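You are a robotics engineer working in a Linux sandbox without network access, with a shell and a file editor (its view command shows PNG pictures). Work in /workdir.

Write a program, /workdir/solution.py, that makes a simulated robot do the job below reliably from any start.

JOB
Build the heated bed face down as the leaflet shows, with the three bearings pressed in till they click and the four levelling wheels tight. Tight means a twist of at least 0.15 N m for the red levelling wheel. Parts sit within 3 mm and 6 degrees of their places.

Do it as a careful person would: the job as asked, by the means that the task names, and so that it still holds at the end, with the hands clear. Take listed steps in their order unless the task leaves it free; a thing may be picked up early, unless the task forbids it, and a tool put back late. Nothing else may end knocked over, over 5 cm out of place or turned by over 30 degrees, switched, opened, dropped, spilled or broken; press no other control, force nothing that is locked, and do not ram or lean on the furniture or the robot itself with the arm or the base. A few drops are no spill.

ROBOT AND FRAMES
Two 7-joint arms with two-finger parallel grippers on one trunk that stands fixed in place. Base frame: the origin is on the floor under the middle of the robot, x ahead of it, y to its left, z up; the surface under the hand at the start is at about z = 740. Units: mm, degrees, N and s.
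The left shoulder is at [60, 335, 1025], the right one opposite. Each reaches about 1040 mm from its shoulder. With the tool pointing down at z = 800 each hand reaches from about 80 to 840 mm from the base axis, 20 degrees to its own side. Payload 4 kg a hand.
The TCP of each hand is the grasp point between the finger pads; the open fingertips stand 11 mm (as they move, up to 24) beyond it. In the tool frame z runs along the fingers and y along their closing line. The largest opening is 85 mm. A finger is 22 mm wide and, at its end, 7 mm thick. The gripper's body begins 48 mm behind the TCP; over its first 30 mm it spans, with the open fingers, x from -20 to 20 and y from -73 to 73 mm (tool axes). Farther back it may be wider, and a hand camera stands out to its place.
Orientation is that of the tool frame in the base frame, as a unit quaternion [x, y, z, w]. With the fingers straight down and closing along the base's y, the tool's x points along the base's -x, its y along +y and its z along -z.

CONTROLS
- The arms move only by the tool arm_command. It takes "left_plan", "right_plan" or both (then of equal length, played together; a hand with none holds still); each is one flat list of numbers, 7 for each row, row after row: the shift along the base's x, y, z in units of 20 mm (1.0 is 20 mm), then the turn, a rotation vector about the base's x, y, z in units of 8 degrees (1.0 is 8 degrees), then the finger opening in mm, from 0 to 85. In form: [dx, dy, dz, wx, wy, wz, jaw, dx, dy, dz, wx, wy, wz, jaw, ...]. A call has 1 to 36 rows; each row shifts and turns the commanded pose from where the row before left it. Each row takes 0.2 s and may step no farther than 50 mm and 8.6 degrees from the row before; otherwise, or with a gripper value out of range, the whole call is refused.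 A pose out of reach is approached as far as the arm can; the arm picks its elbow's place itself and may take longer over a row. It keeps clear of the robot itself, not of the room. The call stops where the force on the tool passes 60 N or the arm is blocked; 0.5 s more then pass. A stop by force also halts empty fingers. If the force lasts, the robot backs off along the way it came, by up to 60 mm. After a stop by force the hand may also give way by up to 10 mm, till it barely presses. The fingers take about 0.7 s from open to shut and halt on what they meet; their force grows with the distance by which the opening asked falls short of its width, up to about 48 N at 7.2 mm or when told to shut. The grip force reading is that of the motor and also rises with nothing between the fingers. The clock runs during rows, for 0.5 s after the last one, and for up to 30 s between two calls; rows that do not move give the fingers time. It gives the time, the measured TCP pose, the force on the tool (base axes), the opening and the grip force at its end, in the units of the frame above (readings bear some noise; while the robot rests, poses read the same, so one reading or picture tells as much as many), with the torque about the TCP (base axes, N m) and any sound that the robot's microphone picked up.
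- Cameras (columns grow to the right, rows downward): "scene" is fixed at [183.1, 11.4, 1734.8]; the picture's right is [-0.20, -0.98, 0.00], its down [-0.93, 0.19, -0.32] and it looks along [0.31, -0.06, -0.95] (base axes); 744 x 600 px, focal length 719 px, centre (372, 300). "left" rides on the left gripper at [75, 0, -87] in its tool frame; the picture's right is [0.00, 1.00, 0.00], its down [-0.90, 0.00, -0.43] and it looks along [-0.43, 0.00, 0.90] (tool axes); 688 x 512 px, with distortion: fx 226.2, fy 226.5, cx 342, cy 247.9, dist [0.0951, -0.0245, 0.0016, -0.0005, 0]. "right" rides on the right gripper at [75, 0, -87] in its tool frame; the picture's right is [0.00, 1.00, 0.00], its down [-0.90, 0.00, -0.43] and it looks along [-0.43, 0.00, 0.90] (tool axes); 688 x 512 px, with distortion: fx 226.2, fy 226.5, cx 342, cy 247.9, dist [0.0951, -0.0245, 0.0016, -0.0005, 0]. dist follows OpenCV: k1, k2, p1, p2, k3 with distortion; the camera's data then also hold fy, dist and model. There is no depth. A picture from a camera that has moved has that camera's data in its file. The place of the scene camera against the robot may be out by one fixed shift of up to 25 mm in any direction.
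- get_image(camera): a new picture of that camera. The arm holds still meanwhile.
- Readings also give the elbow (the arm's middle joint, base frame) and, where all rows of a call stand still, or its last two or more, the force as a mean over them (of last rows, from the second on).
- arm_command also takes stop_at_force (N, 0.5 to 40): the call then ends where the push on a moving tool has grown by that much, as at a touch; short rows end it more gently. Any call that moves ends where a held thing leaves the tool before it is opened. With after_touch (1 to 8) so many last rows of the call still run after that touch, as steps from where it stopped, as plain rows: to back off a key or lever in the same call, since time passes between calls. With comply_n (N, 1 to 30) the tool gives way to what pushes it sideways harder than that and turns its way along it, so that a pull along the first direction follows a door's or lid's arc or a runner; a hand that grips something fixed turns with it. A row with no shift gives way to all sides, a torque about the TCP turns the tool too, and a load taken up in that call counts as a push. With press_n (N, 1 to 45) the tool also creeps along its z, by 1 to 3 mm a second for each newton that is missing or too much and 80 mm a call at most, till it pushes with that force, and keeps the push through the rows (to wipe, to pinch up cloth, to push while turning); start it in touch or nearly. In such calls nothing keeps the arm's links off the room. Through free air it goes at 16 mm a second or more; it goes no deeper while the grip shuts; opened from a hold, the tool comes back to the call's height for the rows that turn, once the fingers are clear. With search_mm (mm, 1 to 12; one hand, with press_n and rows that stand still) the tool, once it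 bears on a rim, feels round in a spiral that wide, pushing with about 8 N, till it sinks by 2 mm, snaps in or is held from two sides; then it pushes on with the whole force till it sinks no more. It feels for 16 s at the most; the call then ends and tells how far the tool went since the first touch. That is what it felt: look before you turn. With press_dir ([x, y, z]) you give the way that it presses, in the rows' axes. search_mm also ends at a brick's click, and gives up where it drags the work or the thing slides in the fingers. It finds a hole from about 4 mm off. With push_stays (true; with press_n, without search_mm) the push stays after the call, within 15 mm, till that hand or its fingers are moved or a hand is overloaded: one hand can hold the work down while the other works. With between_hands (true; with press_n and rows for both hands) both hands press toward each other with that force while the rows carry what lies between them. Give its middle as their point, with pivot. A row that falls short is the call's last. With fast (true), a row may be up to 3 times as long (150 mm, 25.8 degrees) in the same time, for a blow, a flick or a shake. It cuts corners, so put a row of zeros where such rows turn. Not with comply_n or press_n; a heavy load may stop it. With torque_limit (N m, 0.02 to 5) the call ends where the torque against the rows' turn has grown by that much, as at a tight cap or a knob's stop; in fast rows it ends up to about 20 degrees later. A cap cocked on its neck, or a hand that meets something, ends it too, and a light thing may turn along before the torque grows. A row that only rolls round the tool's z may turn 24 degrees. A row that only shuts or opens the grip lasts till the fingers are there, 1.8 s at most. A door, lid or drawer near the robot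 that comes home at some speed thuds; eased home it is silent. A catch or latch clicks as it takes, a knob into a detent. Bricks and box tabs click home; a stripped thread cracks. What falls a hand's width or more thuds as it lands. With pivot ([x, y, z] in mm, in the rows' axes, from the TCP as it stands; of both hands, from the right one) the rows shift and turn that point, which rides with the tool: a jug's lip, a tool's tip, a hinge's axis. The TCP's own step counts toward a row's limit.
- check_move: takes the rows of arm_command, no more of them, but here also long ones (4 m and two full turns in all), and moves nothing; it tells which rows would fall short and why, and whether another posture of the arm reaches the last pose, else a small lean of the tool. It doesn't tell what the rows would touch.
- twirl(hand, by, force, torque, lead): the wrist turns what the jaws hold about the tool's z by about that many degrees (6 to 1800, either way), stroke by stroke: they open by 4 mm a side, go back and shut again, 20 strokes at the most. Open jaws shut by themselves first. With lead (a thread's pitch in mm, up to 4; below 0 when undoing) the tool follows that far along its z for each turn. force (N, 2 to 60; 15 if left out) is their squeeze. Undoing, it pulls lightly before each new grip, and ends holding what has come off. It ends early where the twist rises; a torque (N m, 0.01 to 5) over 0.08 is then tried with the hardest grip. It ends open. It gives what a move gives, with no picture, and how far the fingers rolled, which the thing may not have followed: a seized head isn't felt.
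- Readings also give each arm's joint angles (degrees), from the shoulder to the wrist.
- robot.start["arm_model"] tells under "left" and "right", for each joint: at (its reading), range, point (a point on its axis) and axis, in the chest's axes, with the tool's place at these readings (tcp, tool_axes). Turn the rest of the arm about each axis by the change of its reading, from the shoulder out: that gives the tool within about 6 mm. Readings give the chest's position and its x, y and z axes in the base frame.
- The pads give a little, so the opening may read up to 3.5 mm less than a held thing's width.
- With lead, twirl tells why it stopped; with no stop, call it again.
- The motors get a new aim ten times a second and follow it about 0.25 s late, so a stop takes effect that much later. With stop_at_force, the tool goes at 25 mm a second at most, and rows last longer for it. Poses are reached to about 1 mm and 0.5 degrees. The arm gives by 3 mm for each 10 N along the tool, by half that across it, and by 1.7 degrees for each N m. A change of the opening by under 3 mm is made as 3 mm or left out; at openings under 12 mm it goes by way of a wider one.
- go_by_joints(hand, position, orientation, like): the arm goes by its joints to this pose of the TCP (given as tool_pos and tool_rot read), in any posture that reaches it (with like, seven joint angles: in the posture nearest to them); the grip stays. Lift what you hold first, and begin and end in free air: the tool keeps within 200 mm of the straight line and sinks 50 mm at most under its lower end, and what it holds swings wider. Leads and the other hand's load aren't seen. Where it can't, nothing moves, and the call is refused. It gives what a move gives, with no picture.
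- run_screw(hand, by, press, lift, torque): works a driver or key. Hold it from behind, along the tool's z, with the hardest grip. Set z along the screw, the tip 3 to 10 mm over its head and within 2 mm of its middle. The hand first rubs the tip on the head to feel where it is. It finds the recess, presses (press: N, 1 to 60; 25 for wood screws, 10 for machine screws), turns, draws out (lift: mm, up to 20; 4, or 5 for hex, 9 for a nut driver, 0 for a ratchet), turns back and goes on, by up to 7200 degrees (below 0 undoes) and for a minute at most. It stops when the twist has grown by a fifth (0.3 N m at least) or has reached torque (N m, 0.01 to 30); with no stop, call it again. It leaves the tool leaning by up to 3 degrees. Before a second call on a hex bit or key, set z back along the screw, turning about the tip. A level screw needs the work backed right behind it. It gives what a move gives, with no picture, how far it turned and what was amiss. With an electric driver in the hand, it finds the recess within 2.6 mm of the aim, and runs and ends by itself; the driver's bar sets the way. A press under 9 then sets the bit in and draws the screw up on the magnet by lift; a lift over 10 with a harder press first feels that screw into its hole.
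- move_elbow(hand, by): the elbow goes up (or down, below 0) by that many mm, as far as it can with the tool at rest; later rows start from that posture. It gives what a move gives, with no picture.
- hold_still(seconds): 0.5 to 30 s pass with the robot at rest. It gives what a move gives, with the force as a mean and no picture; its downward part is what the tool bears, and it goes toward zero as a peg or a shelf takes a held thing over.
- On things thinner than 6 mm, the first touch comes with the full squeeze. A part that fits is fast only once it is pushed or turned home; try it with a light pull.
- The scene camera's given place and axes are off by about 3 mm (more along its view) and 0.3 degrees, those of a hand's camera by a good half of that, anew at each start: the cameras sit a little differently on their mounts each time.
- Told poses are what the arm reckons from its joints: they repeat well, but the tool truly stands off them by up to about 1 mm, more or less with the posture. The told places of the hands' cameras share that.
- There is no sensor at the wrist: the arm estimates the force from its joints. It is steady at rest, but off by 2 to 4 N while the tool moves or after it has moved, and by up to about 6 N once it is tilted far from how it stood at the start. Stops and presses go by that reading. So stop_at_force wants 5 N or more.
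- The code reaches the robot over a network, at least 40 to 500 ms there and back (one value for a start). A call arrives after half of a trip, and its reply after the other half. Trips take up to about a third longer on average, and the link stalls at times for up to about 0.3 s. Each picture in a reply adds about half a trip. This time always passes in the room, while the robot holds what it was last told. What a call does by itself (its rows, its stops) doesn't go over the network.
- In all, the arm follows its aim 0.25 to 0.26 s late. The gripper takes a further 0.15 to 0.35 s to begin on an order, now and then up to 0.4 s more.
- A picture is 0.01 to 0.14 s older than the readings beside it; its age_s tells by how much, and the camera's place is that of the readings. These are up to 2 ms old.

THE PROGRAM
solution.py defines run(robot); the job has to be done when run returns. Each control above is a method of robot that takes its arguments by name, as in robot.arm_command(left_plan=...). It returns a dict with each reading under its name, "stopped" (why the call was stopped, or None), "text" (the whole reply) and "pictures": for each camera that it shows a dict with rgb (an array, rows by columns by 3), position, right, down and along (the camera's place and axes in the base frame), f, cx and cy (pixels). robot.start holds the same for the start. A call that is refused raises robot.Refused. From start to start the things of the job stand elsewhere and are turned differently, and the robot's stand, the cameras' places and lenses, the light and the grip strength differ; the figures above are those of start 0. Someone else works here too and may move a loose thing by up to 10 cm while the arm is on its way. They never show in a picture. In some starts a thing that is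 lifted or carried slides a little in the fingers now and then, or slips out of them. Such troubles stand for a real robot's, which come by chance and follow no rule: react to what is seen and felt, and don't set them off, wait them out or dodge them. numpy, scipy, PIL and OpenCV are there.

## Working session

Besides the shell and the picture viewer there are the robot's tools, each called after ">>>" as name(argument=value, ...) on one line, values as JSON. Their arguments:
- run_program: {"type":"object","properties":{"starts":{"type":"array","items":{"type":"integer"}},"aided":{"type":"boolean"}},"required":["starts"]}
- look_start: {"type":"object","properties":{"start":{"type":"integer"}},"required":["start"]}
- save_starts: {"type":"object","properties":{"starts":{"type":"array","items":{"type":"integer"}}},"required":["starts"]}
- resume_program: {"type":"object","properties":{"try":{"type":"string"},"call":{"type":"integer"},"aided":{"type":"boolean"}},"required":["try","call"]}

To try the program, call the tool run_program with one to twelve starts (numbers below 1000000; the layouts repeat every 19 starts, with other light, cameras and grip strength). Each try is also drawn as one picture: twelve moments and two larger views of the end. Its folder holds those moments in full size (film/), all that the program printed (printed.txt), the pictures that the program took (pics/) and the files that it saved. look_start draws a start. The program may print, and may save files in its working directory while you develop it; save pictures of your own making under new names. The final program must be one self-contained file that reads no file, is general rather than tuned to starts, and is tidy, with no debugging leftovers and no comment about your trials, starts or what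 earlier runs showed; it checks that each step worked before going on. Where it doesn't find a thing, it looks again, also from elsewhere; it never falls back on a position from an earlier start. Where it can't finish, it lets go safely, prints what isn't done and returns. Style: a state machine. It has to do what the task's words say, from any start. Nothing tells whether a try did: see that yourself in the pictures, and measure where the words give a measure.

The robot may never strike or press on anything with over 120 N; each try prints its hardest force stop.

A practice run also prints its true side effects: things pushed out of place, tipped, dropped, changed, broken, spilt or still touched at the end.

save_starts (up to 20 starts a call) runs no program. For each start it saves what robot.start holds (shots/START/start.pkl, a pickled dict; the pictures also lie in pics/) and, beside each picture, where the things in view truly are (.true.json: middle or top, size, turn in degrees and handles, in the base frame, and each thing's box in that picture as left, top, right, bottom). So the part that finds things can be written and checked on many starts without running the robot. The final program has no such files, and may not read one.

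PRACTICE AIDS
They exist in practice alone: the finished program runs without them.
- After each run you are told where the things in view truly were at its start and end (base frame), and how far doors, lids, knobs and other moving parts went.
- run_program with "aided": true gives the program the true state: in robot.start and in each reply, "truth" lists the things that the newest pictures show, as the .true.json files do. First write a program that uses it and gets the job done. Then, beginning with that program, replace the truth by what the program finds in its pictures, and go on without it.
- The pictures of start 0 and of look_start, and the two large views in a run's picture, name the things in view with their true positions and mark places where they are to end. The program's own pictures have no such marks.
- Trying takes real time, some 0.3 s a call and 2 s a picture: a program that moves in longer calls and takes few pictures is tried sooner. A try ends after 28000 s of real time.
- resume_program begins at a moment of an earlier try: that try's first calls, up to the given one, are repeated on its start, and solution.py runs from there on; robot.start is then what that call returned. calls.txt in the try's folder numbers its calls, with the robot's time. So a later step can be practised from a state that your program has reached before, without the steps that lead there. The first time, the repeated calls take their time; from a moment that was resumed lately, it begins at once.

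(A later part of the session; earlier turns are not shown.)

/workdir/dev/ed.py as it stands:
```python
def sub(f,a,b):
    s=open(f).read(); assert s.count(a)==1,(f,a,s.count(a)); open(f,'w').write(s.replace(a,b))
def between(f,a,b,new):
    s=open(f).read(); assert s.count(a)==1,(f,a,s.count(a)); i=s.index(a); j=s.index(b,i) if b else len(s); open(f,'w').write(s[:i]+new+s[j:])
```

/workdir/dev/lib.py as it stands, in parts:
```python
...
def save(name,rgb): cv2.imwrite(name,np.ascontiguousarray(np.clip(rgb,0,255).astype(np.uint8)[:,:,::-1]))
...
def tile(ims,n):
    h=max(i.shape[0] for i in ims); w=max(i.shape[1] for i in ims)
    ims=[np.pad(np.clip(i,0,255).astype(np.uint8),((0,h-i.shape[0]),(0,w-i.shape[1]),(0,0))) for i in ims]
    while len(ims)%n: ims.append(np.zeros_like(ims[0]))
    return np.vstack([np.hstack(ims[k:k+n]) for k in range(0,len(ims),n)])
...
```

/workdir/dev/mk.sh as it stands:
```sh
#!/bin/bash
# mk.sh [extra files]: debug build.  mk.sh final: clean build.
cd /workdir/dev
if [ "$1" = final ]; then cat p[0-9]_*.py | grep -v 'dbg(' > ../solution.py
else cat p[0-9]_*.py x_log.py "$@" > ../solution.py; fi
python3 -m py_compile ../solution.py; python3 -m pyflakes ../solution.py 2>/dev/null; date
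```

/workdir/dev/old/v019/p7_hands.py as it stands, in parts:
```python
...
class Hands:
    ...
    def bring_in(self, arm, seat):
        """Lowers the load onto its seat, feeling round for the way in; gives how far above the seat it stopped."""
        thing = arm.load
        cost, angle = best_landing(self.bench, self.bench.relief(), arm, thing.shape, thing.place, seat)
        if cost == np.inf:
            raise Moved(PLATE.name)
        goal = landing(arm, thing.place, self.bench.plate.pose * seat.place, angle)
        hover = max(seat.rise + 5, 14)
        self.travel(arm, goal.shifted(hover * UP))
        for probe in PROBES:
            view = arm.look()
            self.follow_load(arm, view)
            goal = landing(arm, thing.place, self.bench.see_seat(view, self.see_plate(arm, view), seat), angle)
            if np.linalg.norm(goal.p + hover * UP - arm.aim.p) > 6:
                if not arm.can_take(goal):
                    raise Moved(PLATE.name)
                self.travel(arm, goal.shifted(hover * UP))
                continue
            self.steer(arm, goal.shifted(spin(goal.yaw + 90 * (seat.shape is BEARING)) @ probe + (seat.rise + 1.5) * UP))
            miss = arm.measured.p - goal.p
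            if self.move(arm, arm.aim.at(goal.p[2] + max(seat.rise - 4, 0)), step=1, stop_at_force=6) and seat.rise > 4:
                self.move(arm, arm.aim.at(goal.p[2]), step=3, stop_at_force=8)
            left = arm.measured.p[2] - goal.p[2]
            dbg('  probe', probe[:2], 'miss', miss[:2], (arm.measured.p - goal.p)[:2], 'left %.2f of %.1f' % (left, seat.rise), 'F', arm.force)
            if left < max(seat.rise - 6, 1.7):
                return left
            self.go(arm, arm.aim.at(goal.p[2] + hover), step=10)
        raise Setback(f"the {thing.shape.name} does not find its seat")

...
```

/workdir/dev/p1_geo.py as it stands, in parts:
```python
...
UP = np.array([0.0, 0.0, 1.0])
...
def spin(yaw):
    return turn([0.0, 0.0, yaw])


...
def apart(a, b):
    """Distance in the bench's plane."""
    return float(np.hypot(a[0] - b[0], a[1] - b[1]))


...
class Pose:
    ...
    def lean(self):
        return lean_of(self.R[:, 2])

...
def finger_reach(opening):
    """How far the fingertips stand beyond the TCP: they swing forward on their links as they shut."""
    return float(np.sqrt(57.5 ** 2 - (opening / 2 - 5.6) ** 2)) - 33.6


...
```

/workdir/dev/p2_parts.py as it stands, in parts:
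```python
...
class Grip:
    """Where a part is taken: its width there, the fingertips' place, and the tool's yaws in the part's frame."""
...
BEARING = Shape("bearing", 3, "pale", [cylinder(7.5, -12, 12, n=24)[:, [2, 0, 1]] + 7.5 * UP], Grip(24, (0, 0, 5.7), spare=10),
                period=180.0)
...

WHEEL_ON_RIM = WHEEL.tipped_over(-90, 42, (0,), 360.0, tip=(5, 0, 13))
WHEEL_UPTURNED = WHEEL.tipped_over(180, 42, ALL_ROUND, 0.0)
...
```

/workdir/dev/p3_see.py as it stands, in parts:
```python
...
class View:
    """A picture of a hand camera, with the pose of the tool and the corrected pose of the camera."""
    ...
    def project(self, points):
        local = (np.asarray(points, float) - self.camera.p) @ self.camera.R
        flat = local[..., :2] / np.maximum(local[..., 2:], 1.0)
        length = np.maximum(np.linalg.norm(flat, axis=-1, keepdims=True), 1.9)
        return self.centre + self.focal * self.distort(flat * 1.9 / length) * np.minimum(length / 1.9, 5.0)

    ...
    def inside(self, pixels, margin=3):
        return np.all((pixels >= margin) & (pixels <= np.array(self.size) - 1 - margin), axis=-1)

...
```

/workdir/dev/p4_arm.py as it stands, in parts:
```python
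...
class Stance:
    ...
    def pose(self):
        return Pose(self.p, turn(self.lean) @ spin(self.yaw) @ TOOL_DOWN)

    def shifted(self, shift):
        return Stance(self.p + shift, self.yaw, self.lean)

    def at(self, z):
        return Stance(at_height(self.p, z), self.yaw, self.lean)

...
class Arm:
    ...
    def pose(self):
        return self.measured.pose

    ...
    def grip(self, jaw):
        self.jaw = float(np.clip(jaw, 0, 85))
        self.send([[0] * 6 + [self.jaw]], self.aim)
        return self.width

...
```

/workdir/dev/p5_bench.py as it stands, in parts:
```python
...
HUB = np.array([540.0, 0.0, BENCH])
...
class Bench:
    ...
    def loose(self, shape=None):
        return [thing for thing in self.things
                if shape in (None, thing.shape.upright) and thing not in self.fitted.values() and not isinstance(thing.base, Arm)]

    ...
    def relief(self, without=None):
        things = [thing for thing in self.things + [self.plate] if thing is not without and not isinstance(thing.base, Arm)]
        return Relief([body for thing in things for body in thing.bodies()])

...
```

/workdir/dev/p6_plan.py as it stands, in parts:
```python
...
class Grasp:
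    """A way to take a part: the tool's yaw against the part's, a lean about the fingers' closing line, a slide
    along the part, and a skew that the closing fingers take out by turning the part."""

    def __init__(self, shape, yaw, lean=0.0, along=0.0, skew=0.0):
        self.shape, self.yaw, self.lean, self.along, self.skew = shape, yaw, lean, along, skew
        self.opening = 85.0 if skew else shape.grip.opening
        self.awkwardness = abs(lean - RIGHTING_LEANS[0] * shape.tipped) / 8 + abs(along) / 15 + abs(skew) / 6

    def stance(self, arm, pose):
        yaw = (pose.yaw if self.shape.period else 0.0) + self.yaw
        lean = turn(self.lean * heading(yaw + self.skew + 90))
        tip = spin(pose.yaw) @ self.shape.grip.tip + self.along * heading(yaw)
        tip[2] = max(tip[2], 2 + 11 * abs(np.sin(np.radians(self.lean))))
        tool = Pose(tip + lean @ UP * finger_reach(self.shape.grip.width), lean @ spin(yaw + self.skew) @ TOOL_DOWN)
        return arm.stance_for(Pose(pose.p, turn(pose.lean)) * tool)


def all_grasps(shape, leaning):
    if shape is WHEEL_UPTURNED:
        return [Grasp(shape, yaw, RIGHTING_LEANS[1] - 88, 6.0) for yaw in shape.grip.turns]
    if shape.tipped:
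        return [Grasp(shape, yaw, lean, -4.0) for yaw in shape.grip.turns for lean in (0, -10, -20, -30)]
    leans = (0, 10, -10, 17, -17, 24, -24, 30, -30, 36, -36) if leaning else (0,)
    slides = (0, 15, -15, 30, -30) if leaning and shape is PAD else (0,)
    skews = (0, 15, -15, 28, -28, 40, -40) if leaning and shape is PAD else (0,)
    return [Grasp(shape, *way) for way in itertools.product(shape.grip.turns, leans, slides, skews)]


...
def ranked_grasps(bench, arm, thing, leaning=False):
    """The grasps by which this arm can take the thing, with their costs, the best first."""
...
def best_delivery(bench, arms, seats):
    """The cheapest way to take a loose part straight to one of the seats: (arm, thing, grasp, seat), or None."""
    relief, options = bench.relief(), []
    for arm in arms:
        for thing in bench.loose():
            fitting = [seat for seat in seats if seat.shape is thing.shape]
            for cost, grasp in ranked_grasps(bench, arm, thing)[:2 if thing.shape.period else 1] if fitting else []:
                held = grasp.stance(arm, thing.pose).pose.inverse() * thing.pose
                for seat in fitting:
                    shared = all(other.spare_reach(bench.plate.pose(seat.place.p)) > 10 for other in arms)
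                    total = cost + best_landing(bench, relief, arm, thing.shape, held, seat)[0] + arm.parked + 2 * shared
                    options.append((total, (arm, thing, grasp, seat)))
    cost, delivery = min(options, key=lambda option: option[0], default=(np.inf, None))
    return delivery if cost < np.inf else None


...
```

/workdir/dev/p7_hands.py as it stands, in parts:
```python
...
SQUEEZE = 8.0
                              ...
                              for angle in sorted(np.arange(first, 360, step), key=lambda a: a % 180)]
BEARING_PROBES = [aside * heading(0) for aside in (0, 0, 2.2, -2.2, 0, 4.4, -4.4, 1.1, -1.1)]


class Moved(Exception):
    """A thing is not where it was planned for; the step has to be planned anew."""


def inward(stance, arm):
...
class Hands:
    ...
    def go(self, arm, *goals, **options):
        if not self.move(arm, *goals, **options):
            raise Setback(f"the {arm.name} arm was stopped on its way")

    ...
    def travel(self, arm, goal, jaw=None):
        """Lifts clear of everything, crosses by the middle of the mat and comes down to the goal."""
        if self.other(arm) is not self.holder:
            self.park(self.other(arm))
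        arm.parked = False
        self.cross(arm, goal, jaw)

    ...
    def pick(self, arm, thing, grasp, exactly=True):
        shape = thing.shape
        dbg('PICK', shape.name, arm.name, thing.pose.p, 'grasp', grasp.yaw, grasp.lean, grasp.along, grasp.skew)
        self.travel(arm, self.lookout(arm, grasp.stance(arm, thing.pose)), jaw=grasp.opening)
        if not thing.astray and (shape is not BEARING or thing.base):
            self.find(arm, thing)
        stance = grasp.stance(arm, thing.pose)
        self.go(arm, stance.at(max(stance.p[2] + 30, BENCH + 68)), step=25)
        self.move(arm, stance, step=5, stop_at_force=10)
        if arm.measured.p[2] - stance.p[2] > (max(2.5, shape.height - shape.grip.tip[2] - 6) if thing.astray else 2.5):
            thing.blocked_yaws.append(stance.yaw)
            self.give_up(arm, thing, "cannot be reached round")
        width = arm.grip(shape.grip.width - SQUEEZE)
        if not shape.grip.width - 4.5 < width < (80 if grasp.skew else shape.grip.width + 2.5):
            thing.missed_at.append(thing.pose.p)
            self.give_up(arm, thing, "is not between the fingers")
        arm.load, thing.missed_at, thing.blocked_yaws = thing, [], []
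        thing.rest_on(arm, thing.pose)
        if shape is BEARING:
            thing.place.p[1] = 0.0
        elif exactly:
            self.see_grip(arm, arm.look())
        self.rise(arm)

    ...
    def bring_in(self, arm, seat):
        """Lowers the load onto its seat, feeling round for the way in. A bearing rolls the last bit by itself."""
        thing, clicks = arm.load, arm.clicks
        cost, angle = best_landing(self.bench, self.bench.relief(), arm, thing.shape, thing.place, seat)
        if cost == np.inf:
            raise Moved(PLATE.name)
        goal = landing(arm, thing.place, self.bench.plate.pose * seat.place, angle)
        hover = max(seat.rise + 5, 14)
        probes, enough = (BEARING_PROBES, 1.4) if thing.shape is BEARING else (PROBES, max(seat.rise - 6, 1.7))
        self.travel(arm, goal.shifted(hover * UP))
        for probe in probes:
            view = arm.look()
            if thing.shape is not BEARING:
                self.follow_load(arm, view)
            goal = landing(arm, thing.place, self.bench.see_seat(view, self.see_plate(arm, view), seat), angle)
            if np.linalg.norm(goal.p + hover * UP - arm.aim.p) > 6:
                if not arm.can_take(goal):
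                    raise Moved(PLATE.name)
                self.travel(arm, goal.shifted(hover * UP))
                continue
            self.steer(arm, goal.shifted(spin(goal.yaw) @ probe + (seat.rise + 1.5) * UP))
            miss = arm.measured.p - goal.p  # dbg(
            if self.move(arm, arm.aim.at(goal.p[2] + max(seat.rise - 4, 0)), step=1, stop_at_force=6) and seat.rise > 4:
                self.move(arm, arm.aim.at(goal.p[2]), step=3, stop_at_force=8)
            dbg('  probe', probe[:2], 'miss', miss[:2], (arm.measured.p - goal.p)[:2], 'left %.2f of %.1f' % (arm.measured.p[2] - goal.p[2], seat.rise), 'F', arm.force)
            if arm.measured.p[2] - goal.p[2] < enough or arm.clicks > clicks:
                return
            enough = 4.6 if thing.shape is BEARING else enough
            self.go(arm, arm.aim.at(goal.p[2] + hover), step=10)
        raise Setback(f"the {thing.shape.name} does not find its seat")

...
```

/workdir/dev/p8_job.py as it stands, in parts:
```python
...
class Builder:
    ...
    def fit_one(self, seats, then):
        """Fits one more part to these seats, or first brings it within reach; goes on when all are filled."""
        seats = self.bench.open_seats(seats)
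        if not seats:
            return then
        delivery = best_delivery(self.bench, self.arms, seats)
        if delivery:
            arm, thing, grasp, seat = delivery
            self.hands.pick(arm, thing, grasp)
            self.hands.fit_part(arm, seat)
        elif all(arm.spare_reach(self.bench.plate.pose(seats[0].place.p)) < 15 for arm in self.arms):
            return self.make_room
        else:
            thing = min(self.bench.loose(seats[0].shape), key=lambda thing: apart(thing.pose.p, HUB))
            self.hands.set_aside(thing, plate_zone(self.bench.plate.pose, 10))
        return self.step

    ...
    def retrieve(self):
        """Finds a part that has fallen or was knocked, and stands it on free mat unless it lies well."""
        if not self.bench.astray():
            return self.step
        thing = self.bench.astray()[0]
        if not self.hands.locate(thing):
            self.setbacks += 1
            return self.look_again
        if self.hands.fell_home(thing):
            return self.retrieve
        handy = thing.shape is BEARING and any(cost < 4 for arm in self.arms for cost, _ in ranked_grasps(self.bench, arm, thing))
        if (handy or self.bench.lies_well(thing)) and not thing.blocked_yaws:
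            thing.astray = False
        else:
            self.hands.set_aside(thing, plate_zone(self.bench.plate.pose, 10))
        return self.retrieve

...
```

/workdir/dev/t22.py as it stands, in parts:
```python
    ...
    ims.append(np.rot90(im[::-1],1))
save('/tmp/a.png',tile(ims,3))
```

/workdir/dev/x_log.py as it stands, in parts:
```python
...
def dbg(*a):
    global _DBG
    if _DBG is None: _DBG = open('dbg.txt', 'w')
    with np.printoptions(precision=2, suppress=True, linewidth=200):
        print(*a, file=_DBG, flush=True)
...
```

```bash
cd /workdir/runs; ls 025_start108 025_start108/pics | head -30; ls 025_start108/pics | wc -l; sed -n 1,5p 025_start108/calls.txt | cut -c1-250; grep -n -i "snap\|click\|thud\|left the" 025_start108/calls.txt | cut -c1-200 | head -20
```

```text
025_start108:
calls.txt
film
film.png
pics
printed.txt
solution.py

025_start108/pics:
000_left.json
000_left.png
000_right.json
000_right.png
000_scene.json
000_scene.png
005_left.json
005_left.png
007_left.json
007_left.png
011_right.json
011_right.png
014_right.json
014_right.png
017_right.json
017_right.png
032_right.json
032_right.png
041_right.json
041_right.png
043_right.json
350
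1 1.6 s arm_command
2 4.6 s arm_command
3 7.8 s arm_command
4 7.9 s get_image
5 9.8 s arm_command
```

View /workdir/runs/025_start108/film.png

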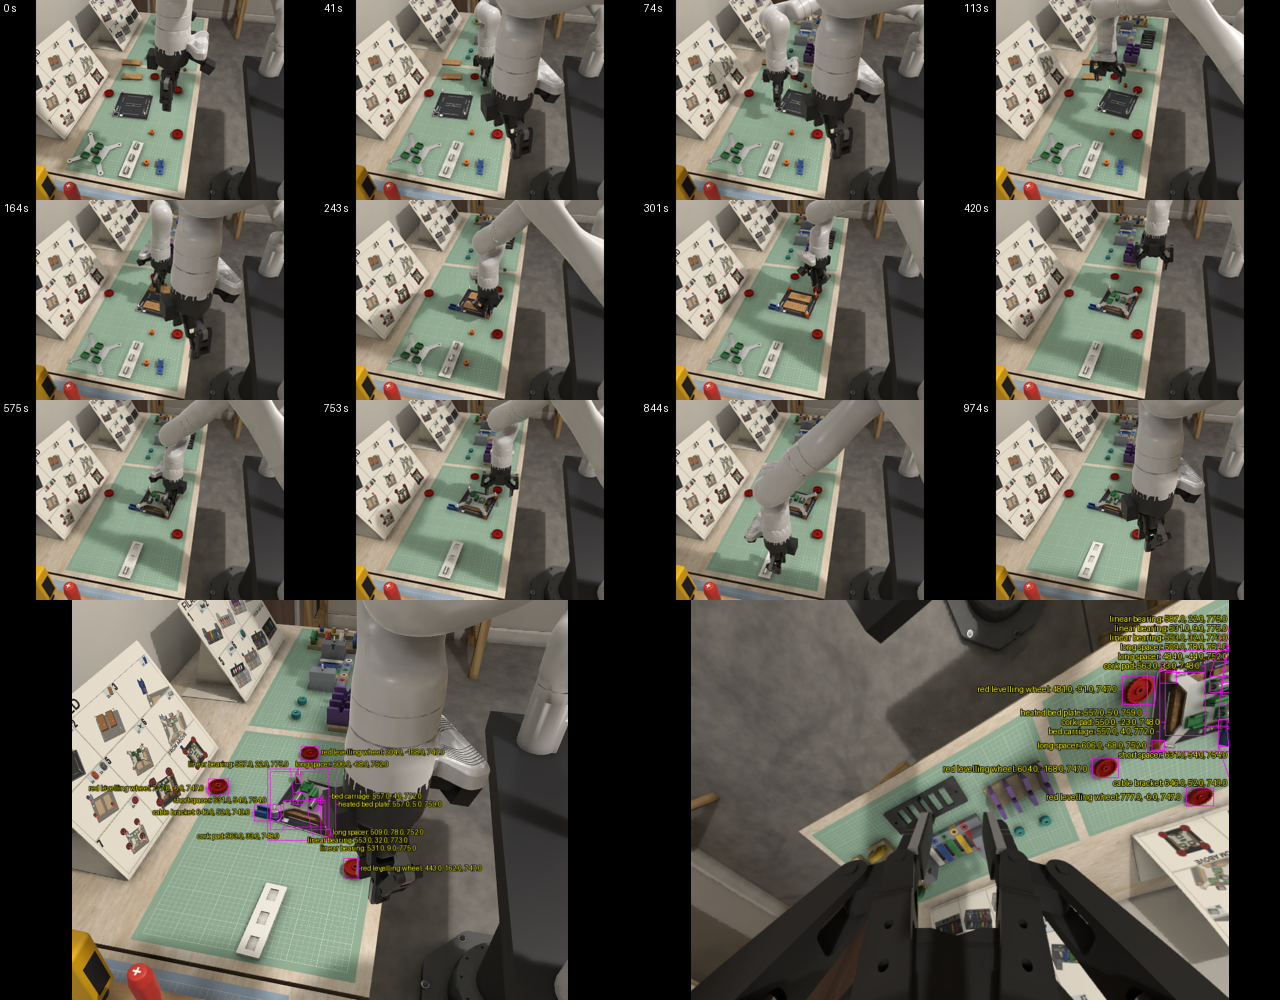

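```bash
cd /workdir/dev && cat > t24.py <<'E'
from lib import *
run=sys.argv[1]; a,b=int(sys.argv[2]),int(sys.argv[3]); P=np.array(eval(sys.argv[4]),float); half=int(sys.argv[5]) if len(sys.argv)>5 else 110
T={int(l.split()[0]):l.split()[1] for l in open(f'/workdir/runs/{run}/calls.txt')}
ims=[]
for f in sorted(glob.glob(f'/workdir/runs/{run}/pics/*.json')):
    k=int(os.path.basename(f)[:3])
    if not a<=k<=b or 'scene' in f: continue
    d=json.load(open(f)); d['rgb']=cv2.imread(f[:-4]+'png')[:,:,::-1]
    v=View(d,40.0,np.zeros(6),np.ones(3)); c=v.project(P)
    if not v.inside(c): continue
    o=np.round(c-half); z=300/2/half
    im=cv2.warpAffine(np.clip(v.rgb*1.2,0,255),np.array([[z,0,-o[0]*z],[0,z,-o[1]*z]],float),(300,300),flags=cv2.INTER_CUBIC)
    cv2.putText(im,'%d %s t%s %s'%(k,os.path.basename(f)[4],T.get(k-1),v.tool.p.round().astype(int).tolist()),(2,14),0,0.45,(255,255,0),1); ims.append(im)
print(len(ims)); save('/tmp/a.png',tile(ims[:30],6))
E
awk '$2>405 && $2<600 && /get_image/{printf "%s(%s) ",$1,$2}' ../runs/025_start108/calls.txt; python3 t24.py 025_start108 235 400 "(557,4,772)" 130
```

```text
240(419.9) 242(421.7) 244(424.1) 246(426.5) 248(429.8) 250(432.2) 252(434.4) 254(436.0) 256(442.0) 263(455.6) 271(462.9) 281(472.9) 292(490.8) 294(492.7) 296(495.2) 298(497.6) 300(501.5) 302(503.2) 304(505.4) 306(506.9) 314(522.7) 316(524.6) 318(526.9) 320(528.6) 322(532.4) 324(534.2) 326(536.4) 328(537.9) 336(553.0) 338(554.8) 340(556.5) 342(558.2) 344(561.1) 346(562.7) 348(564.3) 350(566.5) 357(582.6) 359(585.2) 361(586.8) 363(589.3) 365(592.7) 367(594.4) 369(596.6) 371(598.3) 33
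```

View /tmp/a.png

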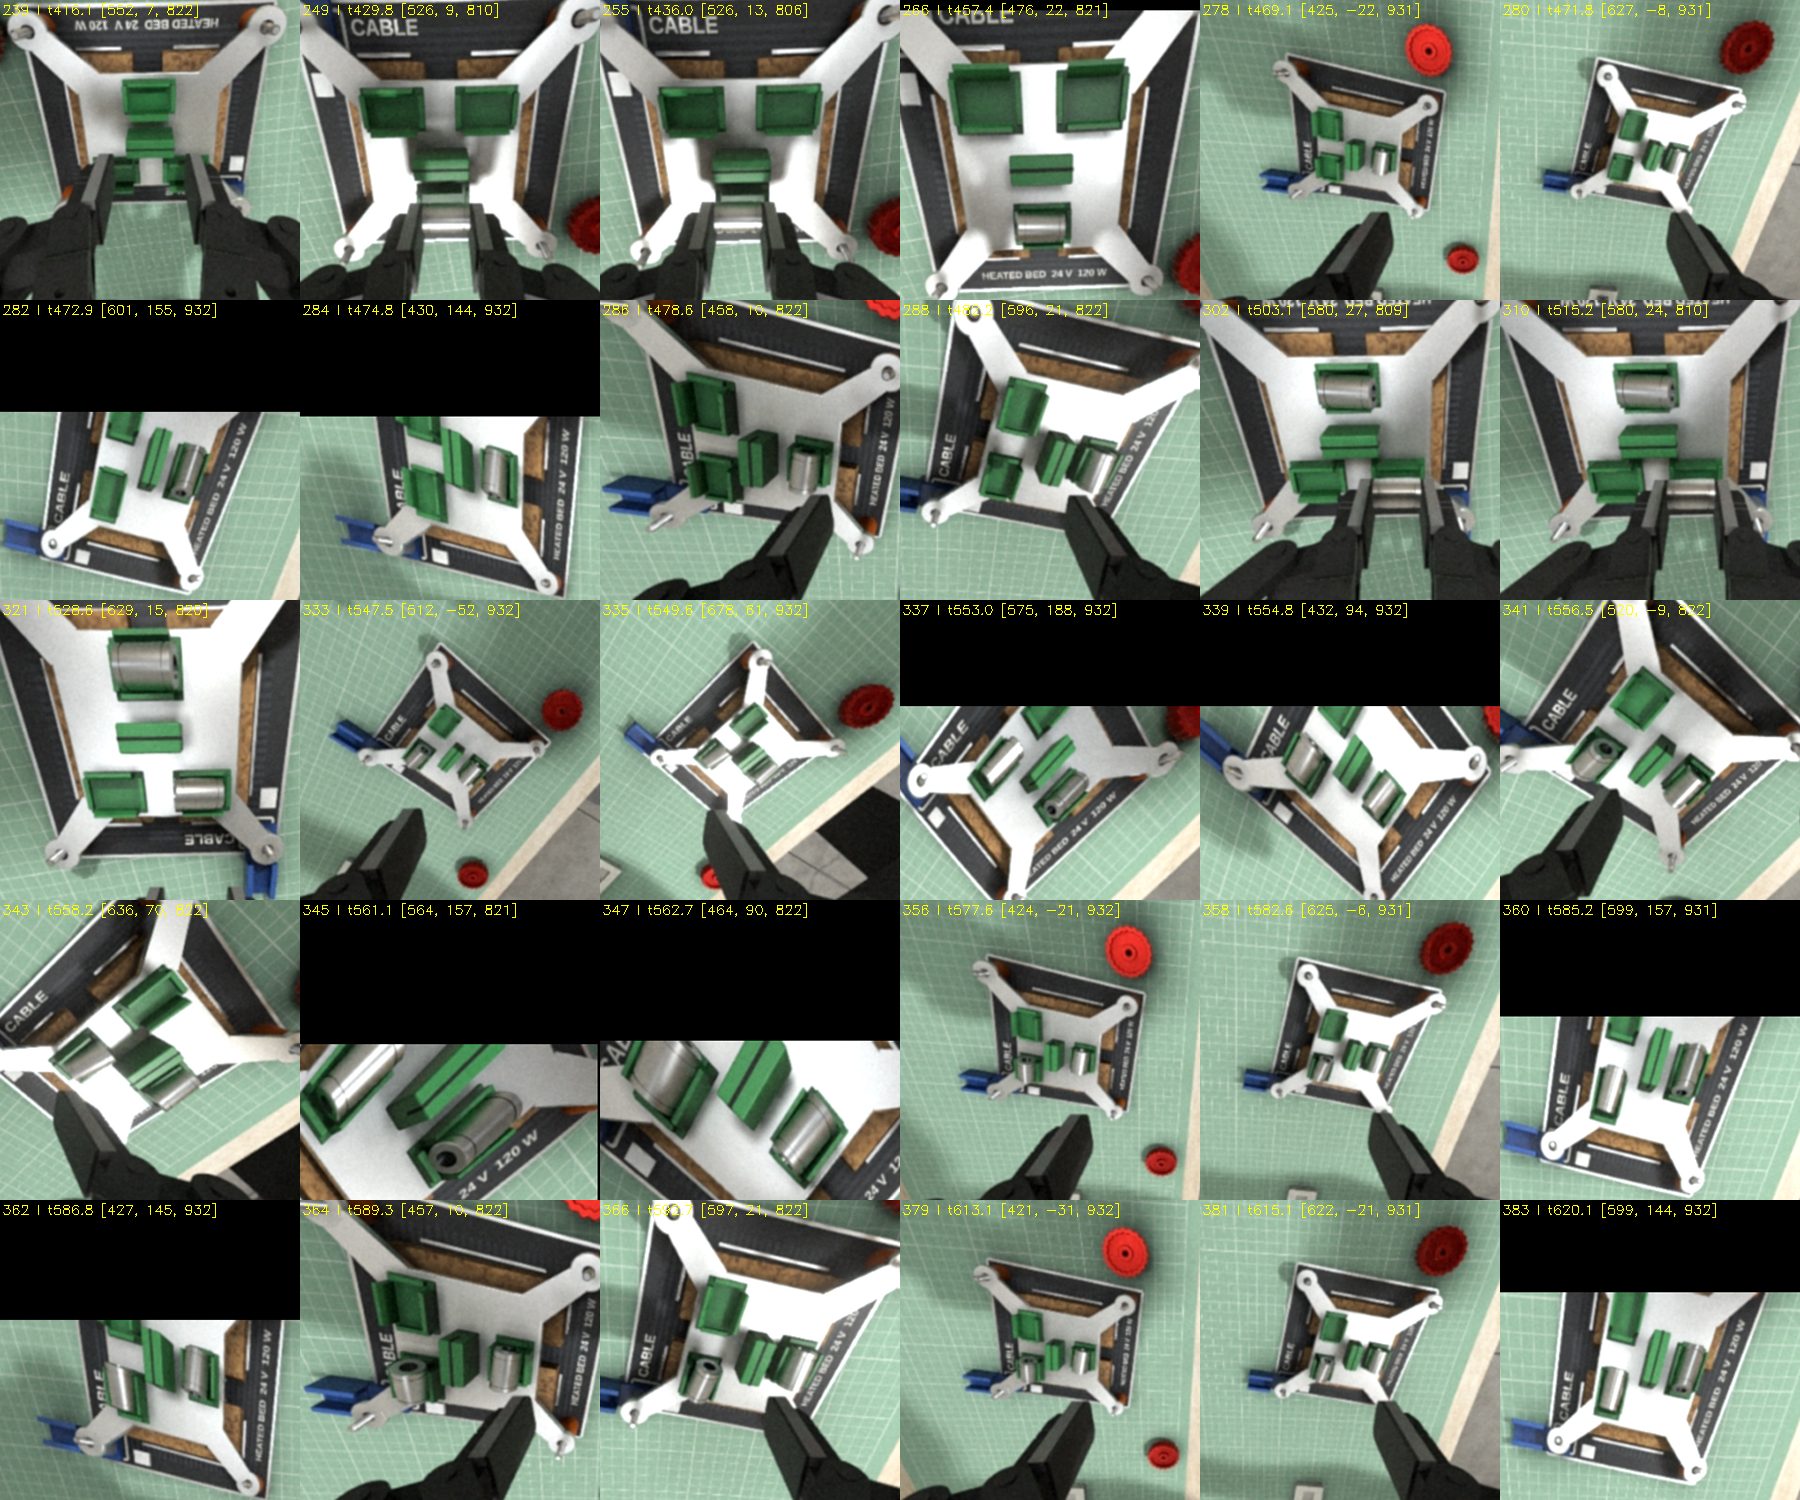

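```bash
cd /workdir/runs && for d in 022_start3[89] 022_start4[0-7]; do echo -n "$d: "; awk '/^PICK/{h=($0~/ left /)?"L":"R"} /^  grip w/{s=$0; sub(/.*\] \[/,"",s); sub(/\].*/,"",s); split($0,a,"]"); gsub(/.*\[/,"",a[2]); n=split(a[2],b," "); y[h]=y[h] " " b[2]} /^FIT/{b1=($2=="bearing")} b1&&/^  probe/{for(i=1;i<=NF;i++) if($i=="left") l=l " " h $(i+1)} b1&&/clicked/{l=l ($2=="True"?";":"X;")} END{print "left:" l "\n     yL" y["L"] "\n     yR" y["R"]}' $d/dbg.txt; done
```

```text
022_start38: left: L1.27; L-0.19; L0.76;
     yL 0.13 0.07 0.16
     yR 0.02 0.01 0.15 0.21 0.04 0.02 0.1 0.07 0.1 0.08
022_start39: left: L-0.10; L1.90; L-0.26;
     yL 0.06
     yR -0.15 -0.13 -0.12 -0.39 -0.16 0.06 -0.02 -0.04 -0.15 -0.01 0.01
022_start40: left: L-0.08; L1.13; L-0.06;
     yL 0.03
     yR -0.06 -0.11 -0. -0.29 0.03 -0.12 -0.01 -0.04 0.11 -0.05 0.02
022_start41: left: L-0.18; L-0.01; L0.60;
     yL 0.04 -0.02 0.17 -0.02
     yR 0.17 0.11 0.14 0.12 0.16 0.22 0.05 0.35
022_start42: left: R0.83; R0.13; R0.00;
     yL -0.06 0.11 0.11
     yR -0.16 0.08 -0.09 -0.17 0.18 0. 0.05 -0.17 -0.04
022_start43: left: L-0.06; L2.09X; L2.48; L1.66;
     yL 0.16
     yR 0.01 -0.04 -0.02 -0.07 -0.04 0.09 -0.06 0.03 0.1 0.17 0.
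022_start44: left: L-0.96; L0.01; L-0.09;
     yL -0.27 0.05 0.07 -0.07 -0. 0.02 0.07 0.12 0.11
     yR -0.06 -0.04 -0.07
022_start45: left: L2.73; L0.98; L1.45;
     yL 0.31 0.28 0.24 0.17 0.15 0.28 0.11
     yR -0.1 -0.03 0.09 0.11 -0.02
022_start46: left: L0.33; L0.56; L-0.13;
     yL -0.08 0. -0.13 -0.27 -0.07 -0.07 -0.14 0.02 -0.1 -0.07
     yR -0.09 -0.03 -0.06
022_start47: left: L-0.17; L2.14; L1.97;
     yL 0.08 0.15 -0.11 -0.23 0.13 0.21 0.23
     yR -0.09 -0.04 -0.11 -0.1 -0.08
```

```bash
cd /workdir/dev && python3 t24.py 025_start108 386 640 "(557,15,772)" 100; cat ../runs/025_start108/printed.txt | head -3
```

```text
66
Setback: the bearing does not sit in its place
Setback: the bearing does not sit in its place
Setback: the bearing is not between the fingers
```

View /tmp/a.png

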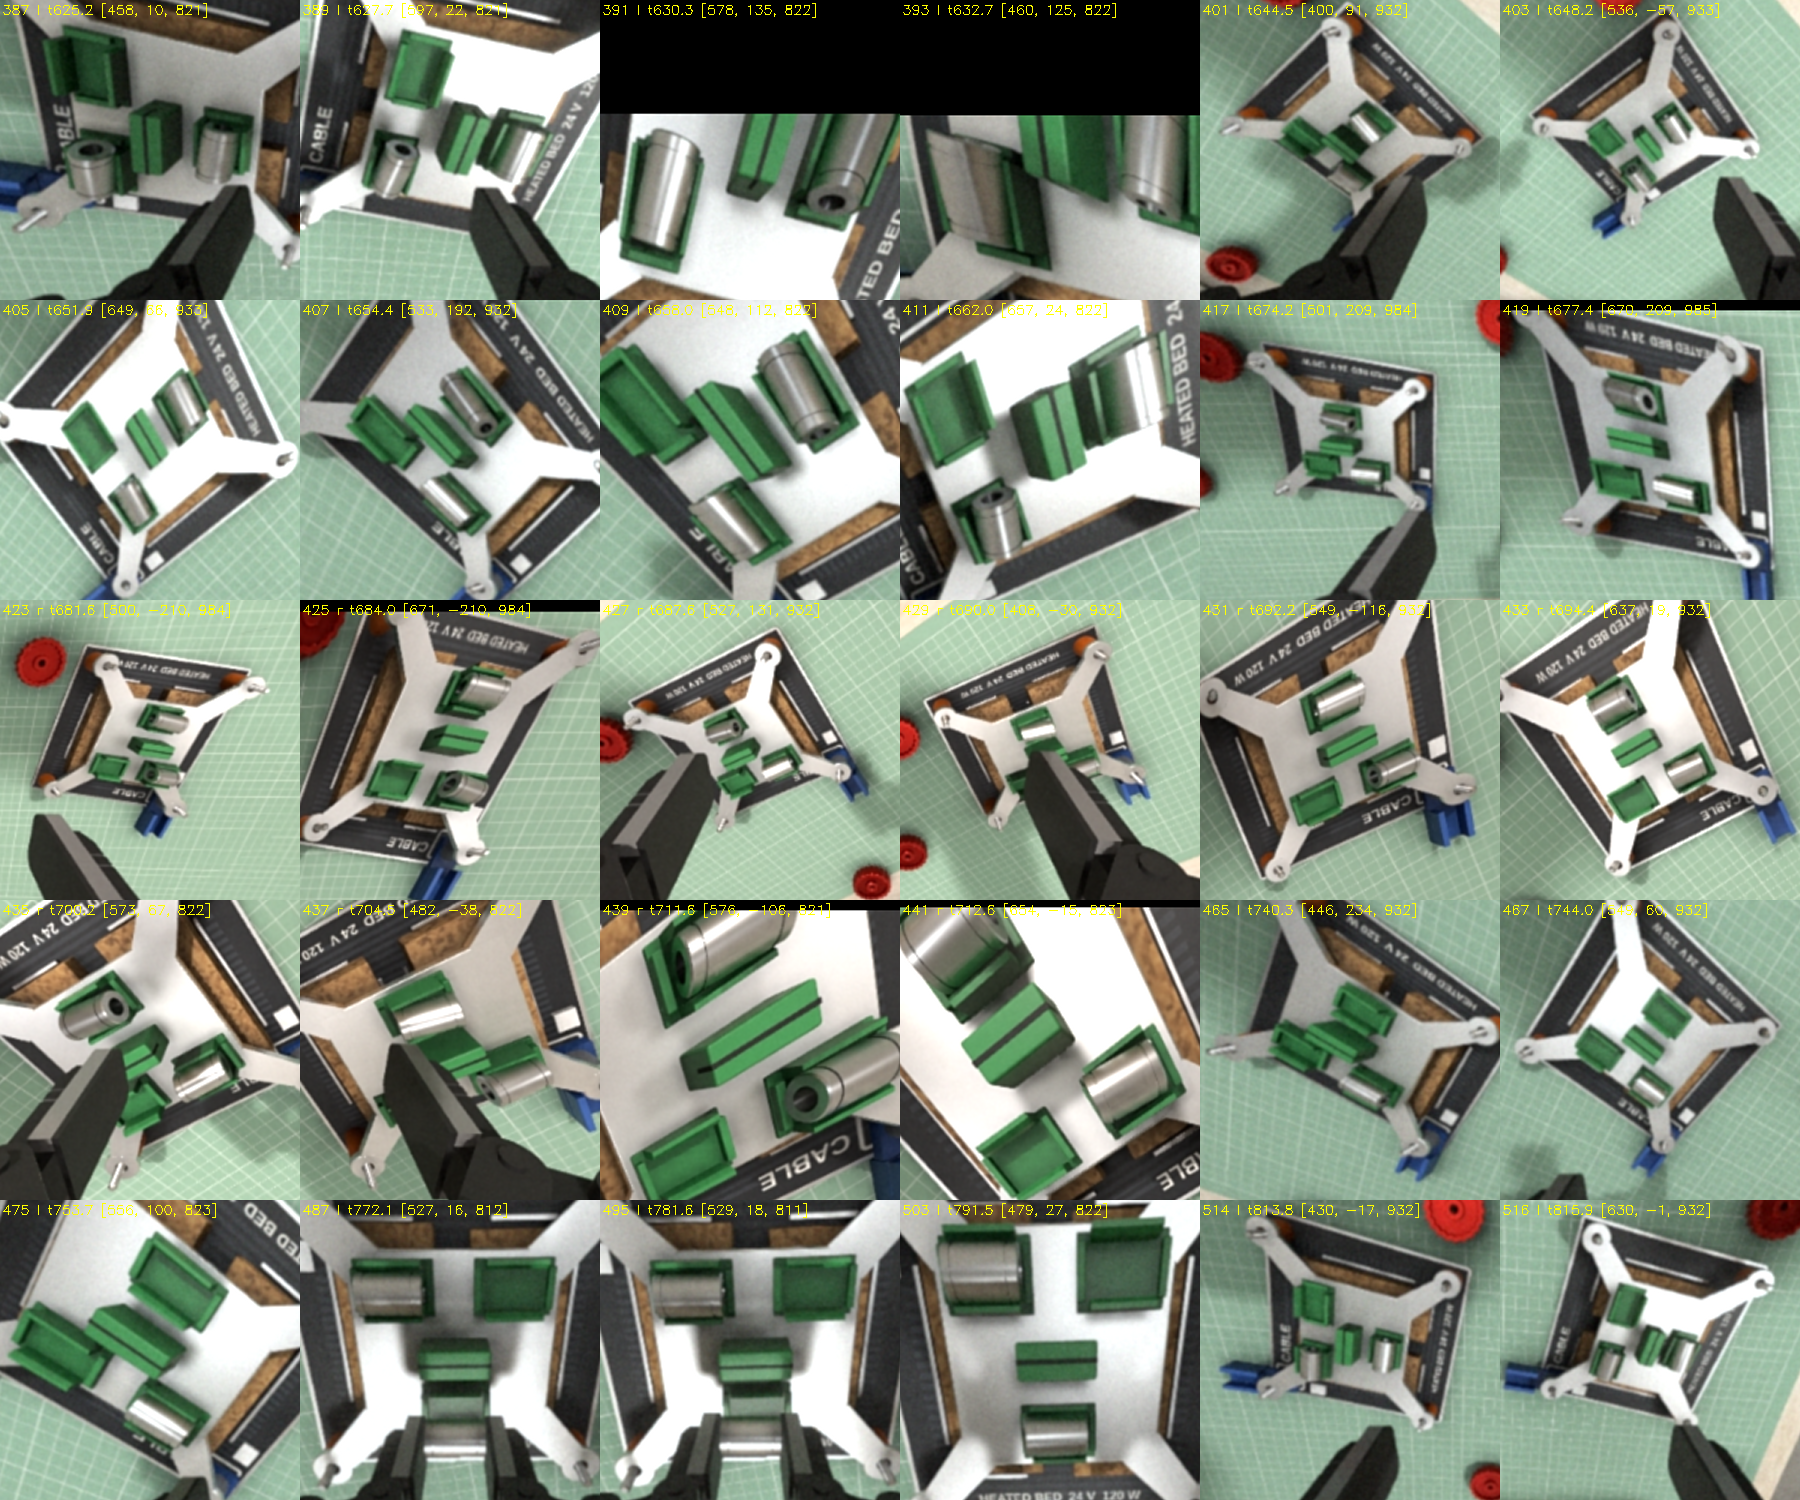

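```bash
cd /workdir/dev && mkdir -p old/v25 && cp p*.py old/v25/ && cat > /tmp/e.py <<'E'
import sys; sys.path.insert(0,'/workdir/dev')
from ed import *
f='p7_hands.py'
between(f,'BEARING_PROBES = ','\n\n\nclass Moved','''BEARING_PROBES = [np.array([across, along, 0.0]) for across, along in
                  ((0, 0), (0, 1.2), (0, -1.2), (1.6, 0), (-1.6, 0), (0, 1.6), (0, -1.6), (3, 0), (-3, 0), (0, 0))]''')
sub(f,'''        """Lowers the load onto its seat, feeling round for the way in. A bearing rolls the last bit by itself."""
''','''        """Lowers the load onto its seat, feeling round for the way in. A bearing may ride on a lip or an end wall of its
        holder: each step that brings it lower is kept, and from a lip it rolls the last bit by itself."""
''')
sub(f,'''        self.travel(arm, goal.shifted(hover * UP))
        for probe in probes:''','''        centre, lowest = np.zeros(3), np.inf
        self.travel(arm, goal.shifted(hover * UP))
        for probe in probes:''')
sub(f,'spin(goal.yaw) @ probe + (seat.rise','spin(goal.yaw) @ (centre + probe) + (seat.rise')
between(f,'''            if arm.measured.p[2] - goal.p[2] < enough or''','''            self.go(arm, arm.aim.at(goal.p[2] + hover), step=10)''','''            left = arm.measured.p[2] - goal.p[2]
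            if left < (4.6 if probe is BEARING_PROBES[-1] else enough) or arm.clicks > clicks:
                return
            if thing.shape is BEARING and left < lowest - 0.6:
                centre, lowest = centre + probe, left
''')
sub(f,'''        width = arm.grip(shape.grip.width - SQUEEZE)
        if not shape.grip.width - 4.5 < width < (80 if grasp.skew else shape.grip.width + 2.5):
''','''        widest = grasp.opening - 4 if grasp.skew or thing.astray else grasp.grip.width + 2.5
        if not grasp.grip.width - 4.5 < arm.grip(grasp.grip.width - SQUEEZE) < widest:
            dbg('  width', arm.width)
''')
sub(f,"shape.height - shape.grip.tip[2] - 6","shape.height - grasp.grip.tip[2] - 6")
sub(f,"'grasp', grasp.yaw,","'lean', thing.pose.lean, 'grasp', grasp.yaw,")
sub('p2_parts.py','WHEEL_ON_RIM = ','BEARING_CROSSWISE = Grip(15, (0, 0, 3), (0, 180), spare=9)\nWHEEL_ON_RIM = ')
f='p6_plan.py'
sub(f,'''    along the part, and a skew that the closing fingers take out by turning the part."""

    def __init__(self, shape, yaw, lean=0.0, along=0.0, skew=0.0):
        self.shape, self.yaw, self.lean, self.along, self.skew = shape, yaw, lean, along, skew
        self.opening = 85.0 if skew else shape.grip.opening
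''','''    along the part, a skew that the closing fingers take out by turning the part, and another grip than its usual one."""

    def __init__(self, shape, yaw, lean=0.0, along=0.0, skew=0.0, grip=None):
        self.shape, self.yaw, self.lean, self.along, self.skew = shape, yaw, lean, along, skew
        self.grip = grip or shape.grip
        self.opening = 85.0 if skew else self.grip.opening
''')
sub(f,'spin(pose.yaw) @ self.shape.grip.tip','spin(pose.yaw) @ self.grip.tip')
sub(f,'finger_reach(self.shape.grip.width), lean','finger_reach(self.grip.width), lean')
sub(f,'''    return [Grasp(shape, *way) for way in itertools.product(shape.grip.turns, leans, slides, skews)]
''','''    grasps = [Grasp(shape, *way) for way in itertools.product(shape.grip.turns, leans, slides, skews)]
    if leaning and shape is BEARING:
        grasps += [Grasp(shape, yaw, along=along, grip=BEARING_CROSSWISE) for yaw in BEARING_CROSSWISE.turns for along in (0, 7, -7)]
    return grasps
''')
sub(f,'''    relief, options = bench.relief(), []
    for arm in arms:
        for thing in bench.loose():
''','''    relief, options = bench.relief(), []
    # A bearing that is out of its tray comes first: it may roll, or lie in a holder.
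    things = [thing for thing in bench.loose(BEARING) if thing.base is None and seats[0].shape is BEARING] or bench.loose()
    for arm in arms:
        for thing in things:
''')
sub('p8_job.py','''        handy = thing.shape is BEARING and any(cost < 4 for arm in self.arms for cost, _ in ranked_grasps(self.bench, arm, thing))
''','''        handy = (thing.shape is BEARING and not thing.pose.lean.any()
                 and any(cost < 4 for arm in self.arms for cost, _ in ranked_grasps(self.bench, arm, thing)))
''')
sub('p8_job.py','''            thing = min(self.bench.loose(seats[0].shape), key=lambda thing: apart(thing.pose.p, HUB))
''','''            thing = min(self.bench.loose(seats[0].shape), key=lambda thing: (thing.base is not None, apart(thing.pose.p, HUB)))
''')
E
python3 /tmp/e.py && bash mk.sh
```

```text
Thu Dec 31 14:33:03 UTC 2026
```

>>> run_program(starts=[108], aided=true)

```text
start 108: the program ran to its end; ended at 1497 s after 996 calls; force stops 0; side effects: none; picture: runs/026_start108/film.png
truly, at the start (base frame, mm): heated bed plate middle [652.0, 42.0, 759.0], turned -86.0 degrees; cork pad middle [713.0, -148.0, 745.0], turned 98.0 degrees; cork pad middle [748.0, -263.0, 745.0], turned -85.0 degrees; cable bracket middle [479.0, 312.0, 748.0], turned -174.0 degrees; short spacer middle [469.0, -257.0, 747.0], turned 89.0 degrees; long spacer middle [527.0, 308.0, 749.0], turned -29.0 degrees; long spacer middle [539.0, 174.0, 749.0], turned 17.0 degrees; long spacer middle [530.0, -8.0, 749.0], turned 9.0 degrees; bed carriage middle [717.0, 299.0, 751.0], turned -11.0 degrees; red levelling wheel middle [604.0, -168.0, 747.0], turned 40.0 degrees; red levelling wheel middle [443.0, 162.0, 747.0], turned 54.0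 degrees; red levelling wheel middle [481.0, -91.0, 747.0], turned 29.0 degrees; red levelling wheel middle [777.0, -6.0, 747.0], turned -153.0 degrees; linear bearing middle [586.0, 350.0, 752.0], turned -93.0 degrees; linear bearing middle [583.0, 300.0, 752.0], turned -93.0 degrees; linear bearing middle [580.0, 250.0, 752.0], turned -93.0 degrees
truly, at the end (base frame, mm): heated bed plate middle [539.0, 9.0, 759.0], turned -99.0 degrees; cork pad middle [544.0, 39.0, 748.0], turned 81.0 degrees; cork pad middle [534.0, -20.0, 748.0], turned 82.0 degrees; cable bracket middle [626.0, 59.0, 749.0], turned -99.0 degrees; short spacer middle [610.0, 61.0, 754.0], turned -177.0 degrees; long spacer middle [469.0, -43.0, 752.0], turned 5.0 degrees; long spacer middle [592.0, -62.0, 752.0], turned -171.0 degrees; long spacer middle [487.0, 80.0, 752.0], turned 148.0 degrees; bed carriage middle [539.0, 10.0, 772.0], turned -99.0 degrees; red levelling wheel middle [591.0, -62.0, 772.0], turned 11.0 degrees; red levelling wheel middle [487.0, 80.0, 772.0], turned -27.0 degrees; red levelling wheel middle [610.0, 61.0, 772.0], turned -63.0 degrees; red levelling wheel middle [468.0, -42.0, 772.0], turned 42.0 degrees; linear bearing middle [561.0, -17.0, 775.0], turned 81.0 degrees; linear bearing middle [568.0, 28.0, 775.0], turned 80.0 degrees; linear bearing middle [513.0, 14.0, 775.0], turned -99.0 degrees
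Setback: the bearing does not sit in its place
Setback: the bearing is not between the fingers
Setback: the bearing is not between the fingers
Setback: the bearing is not between the fingers
Setback: the bearing cannot be reached round
Setback: the bearing is not between the fingers
Setback: the bearing is not between the fingers
The heated bed is built.
```

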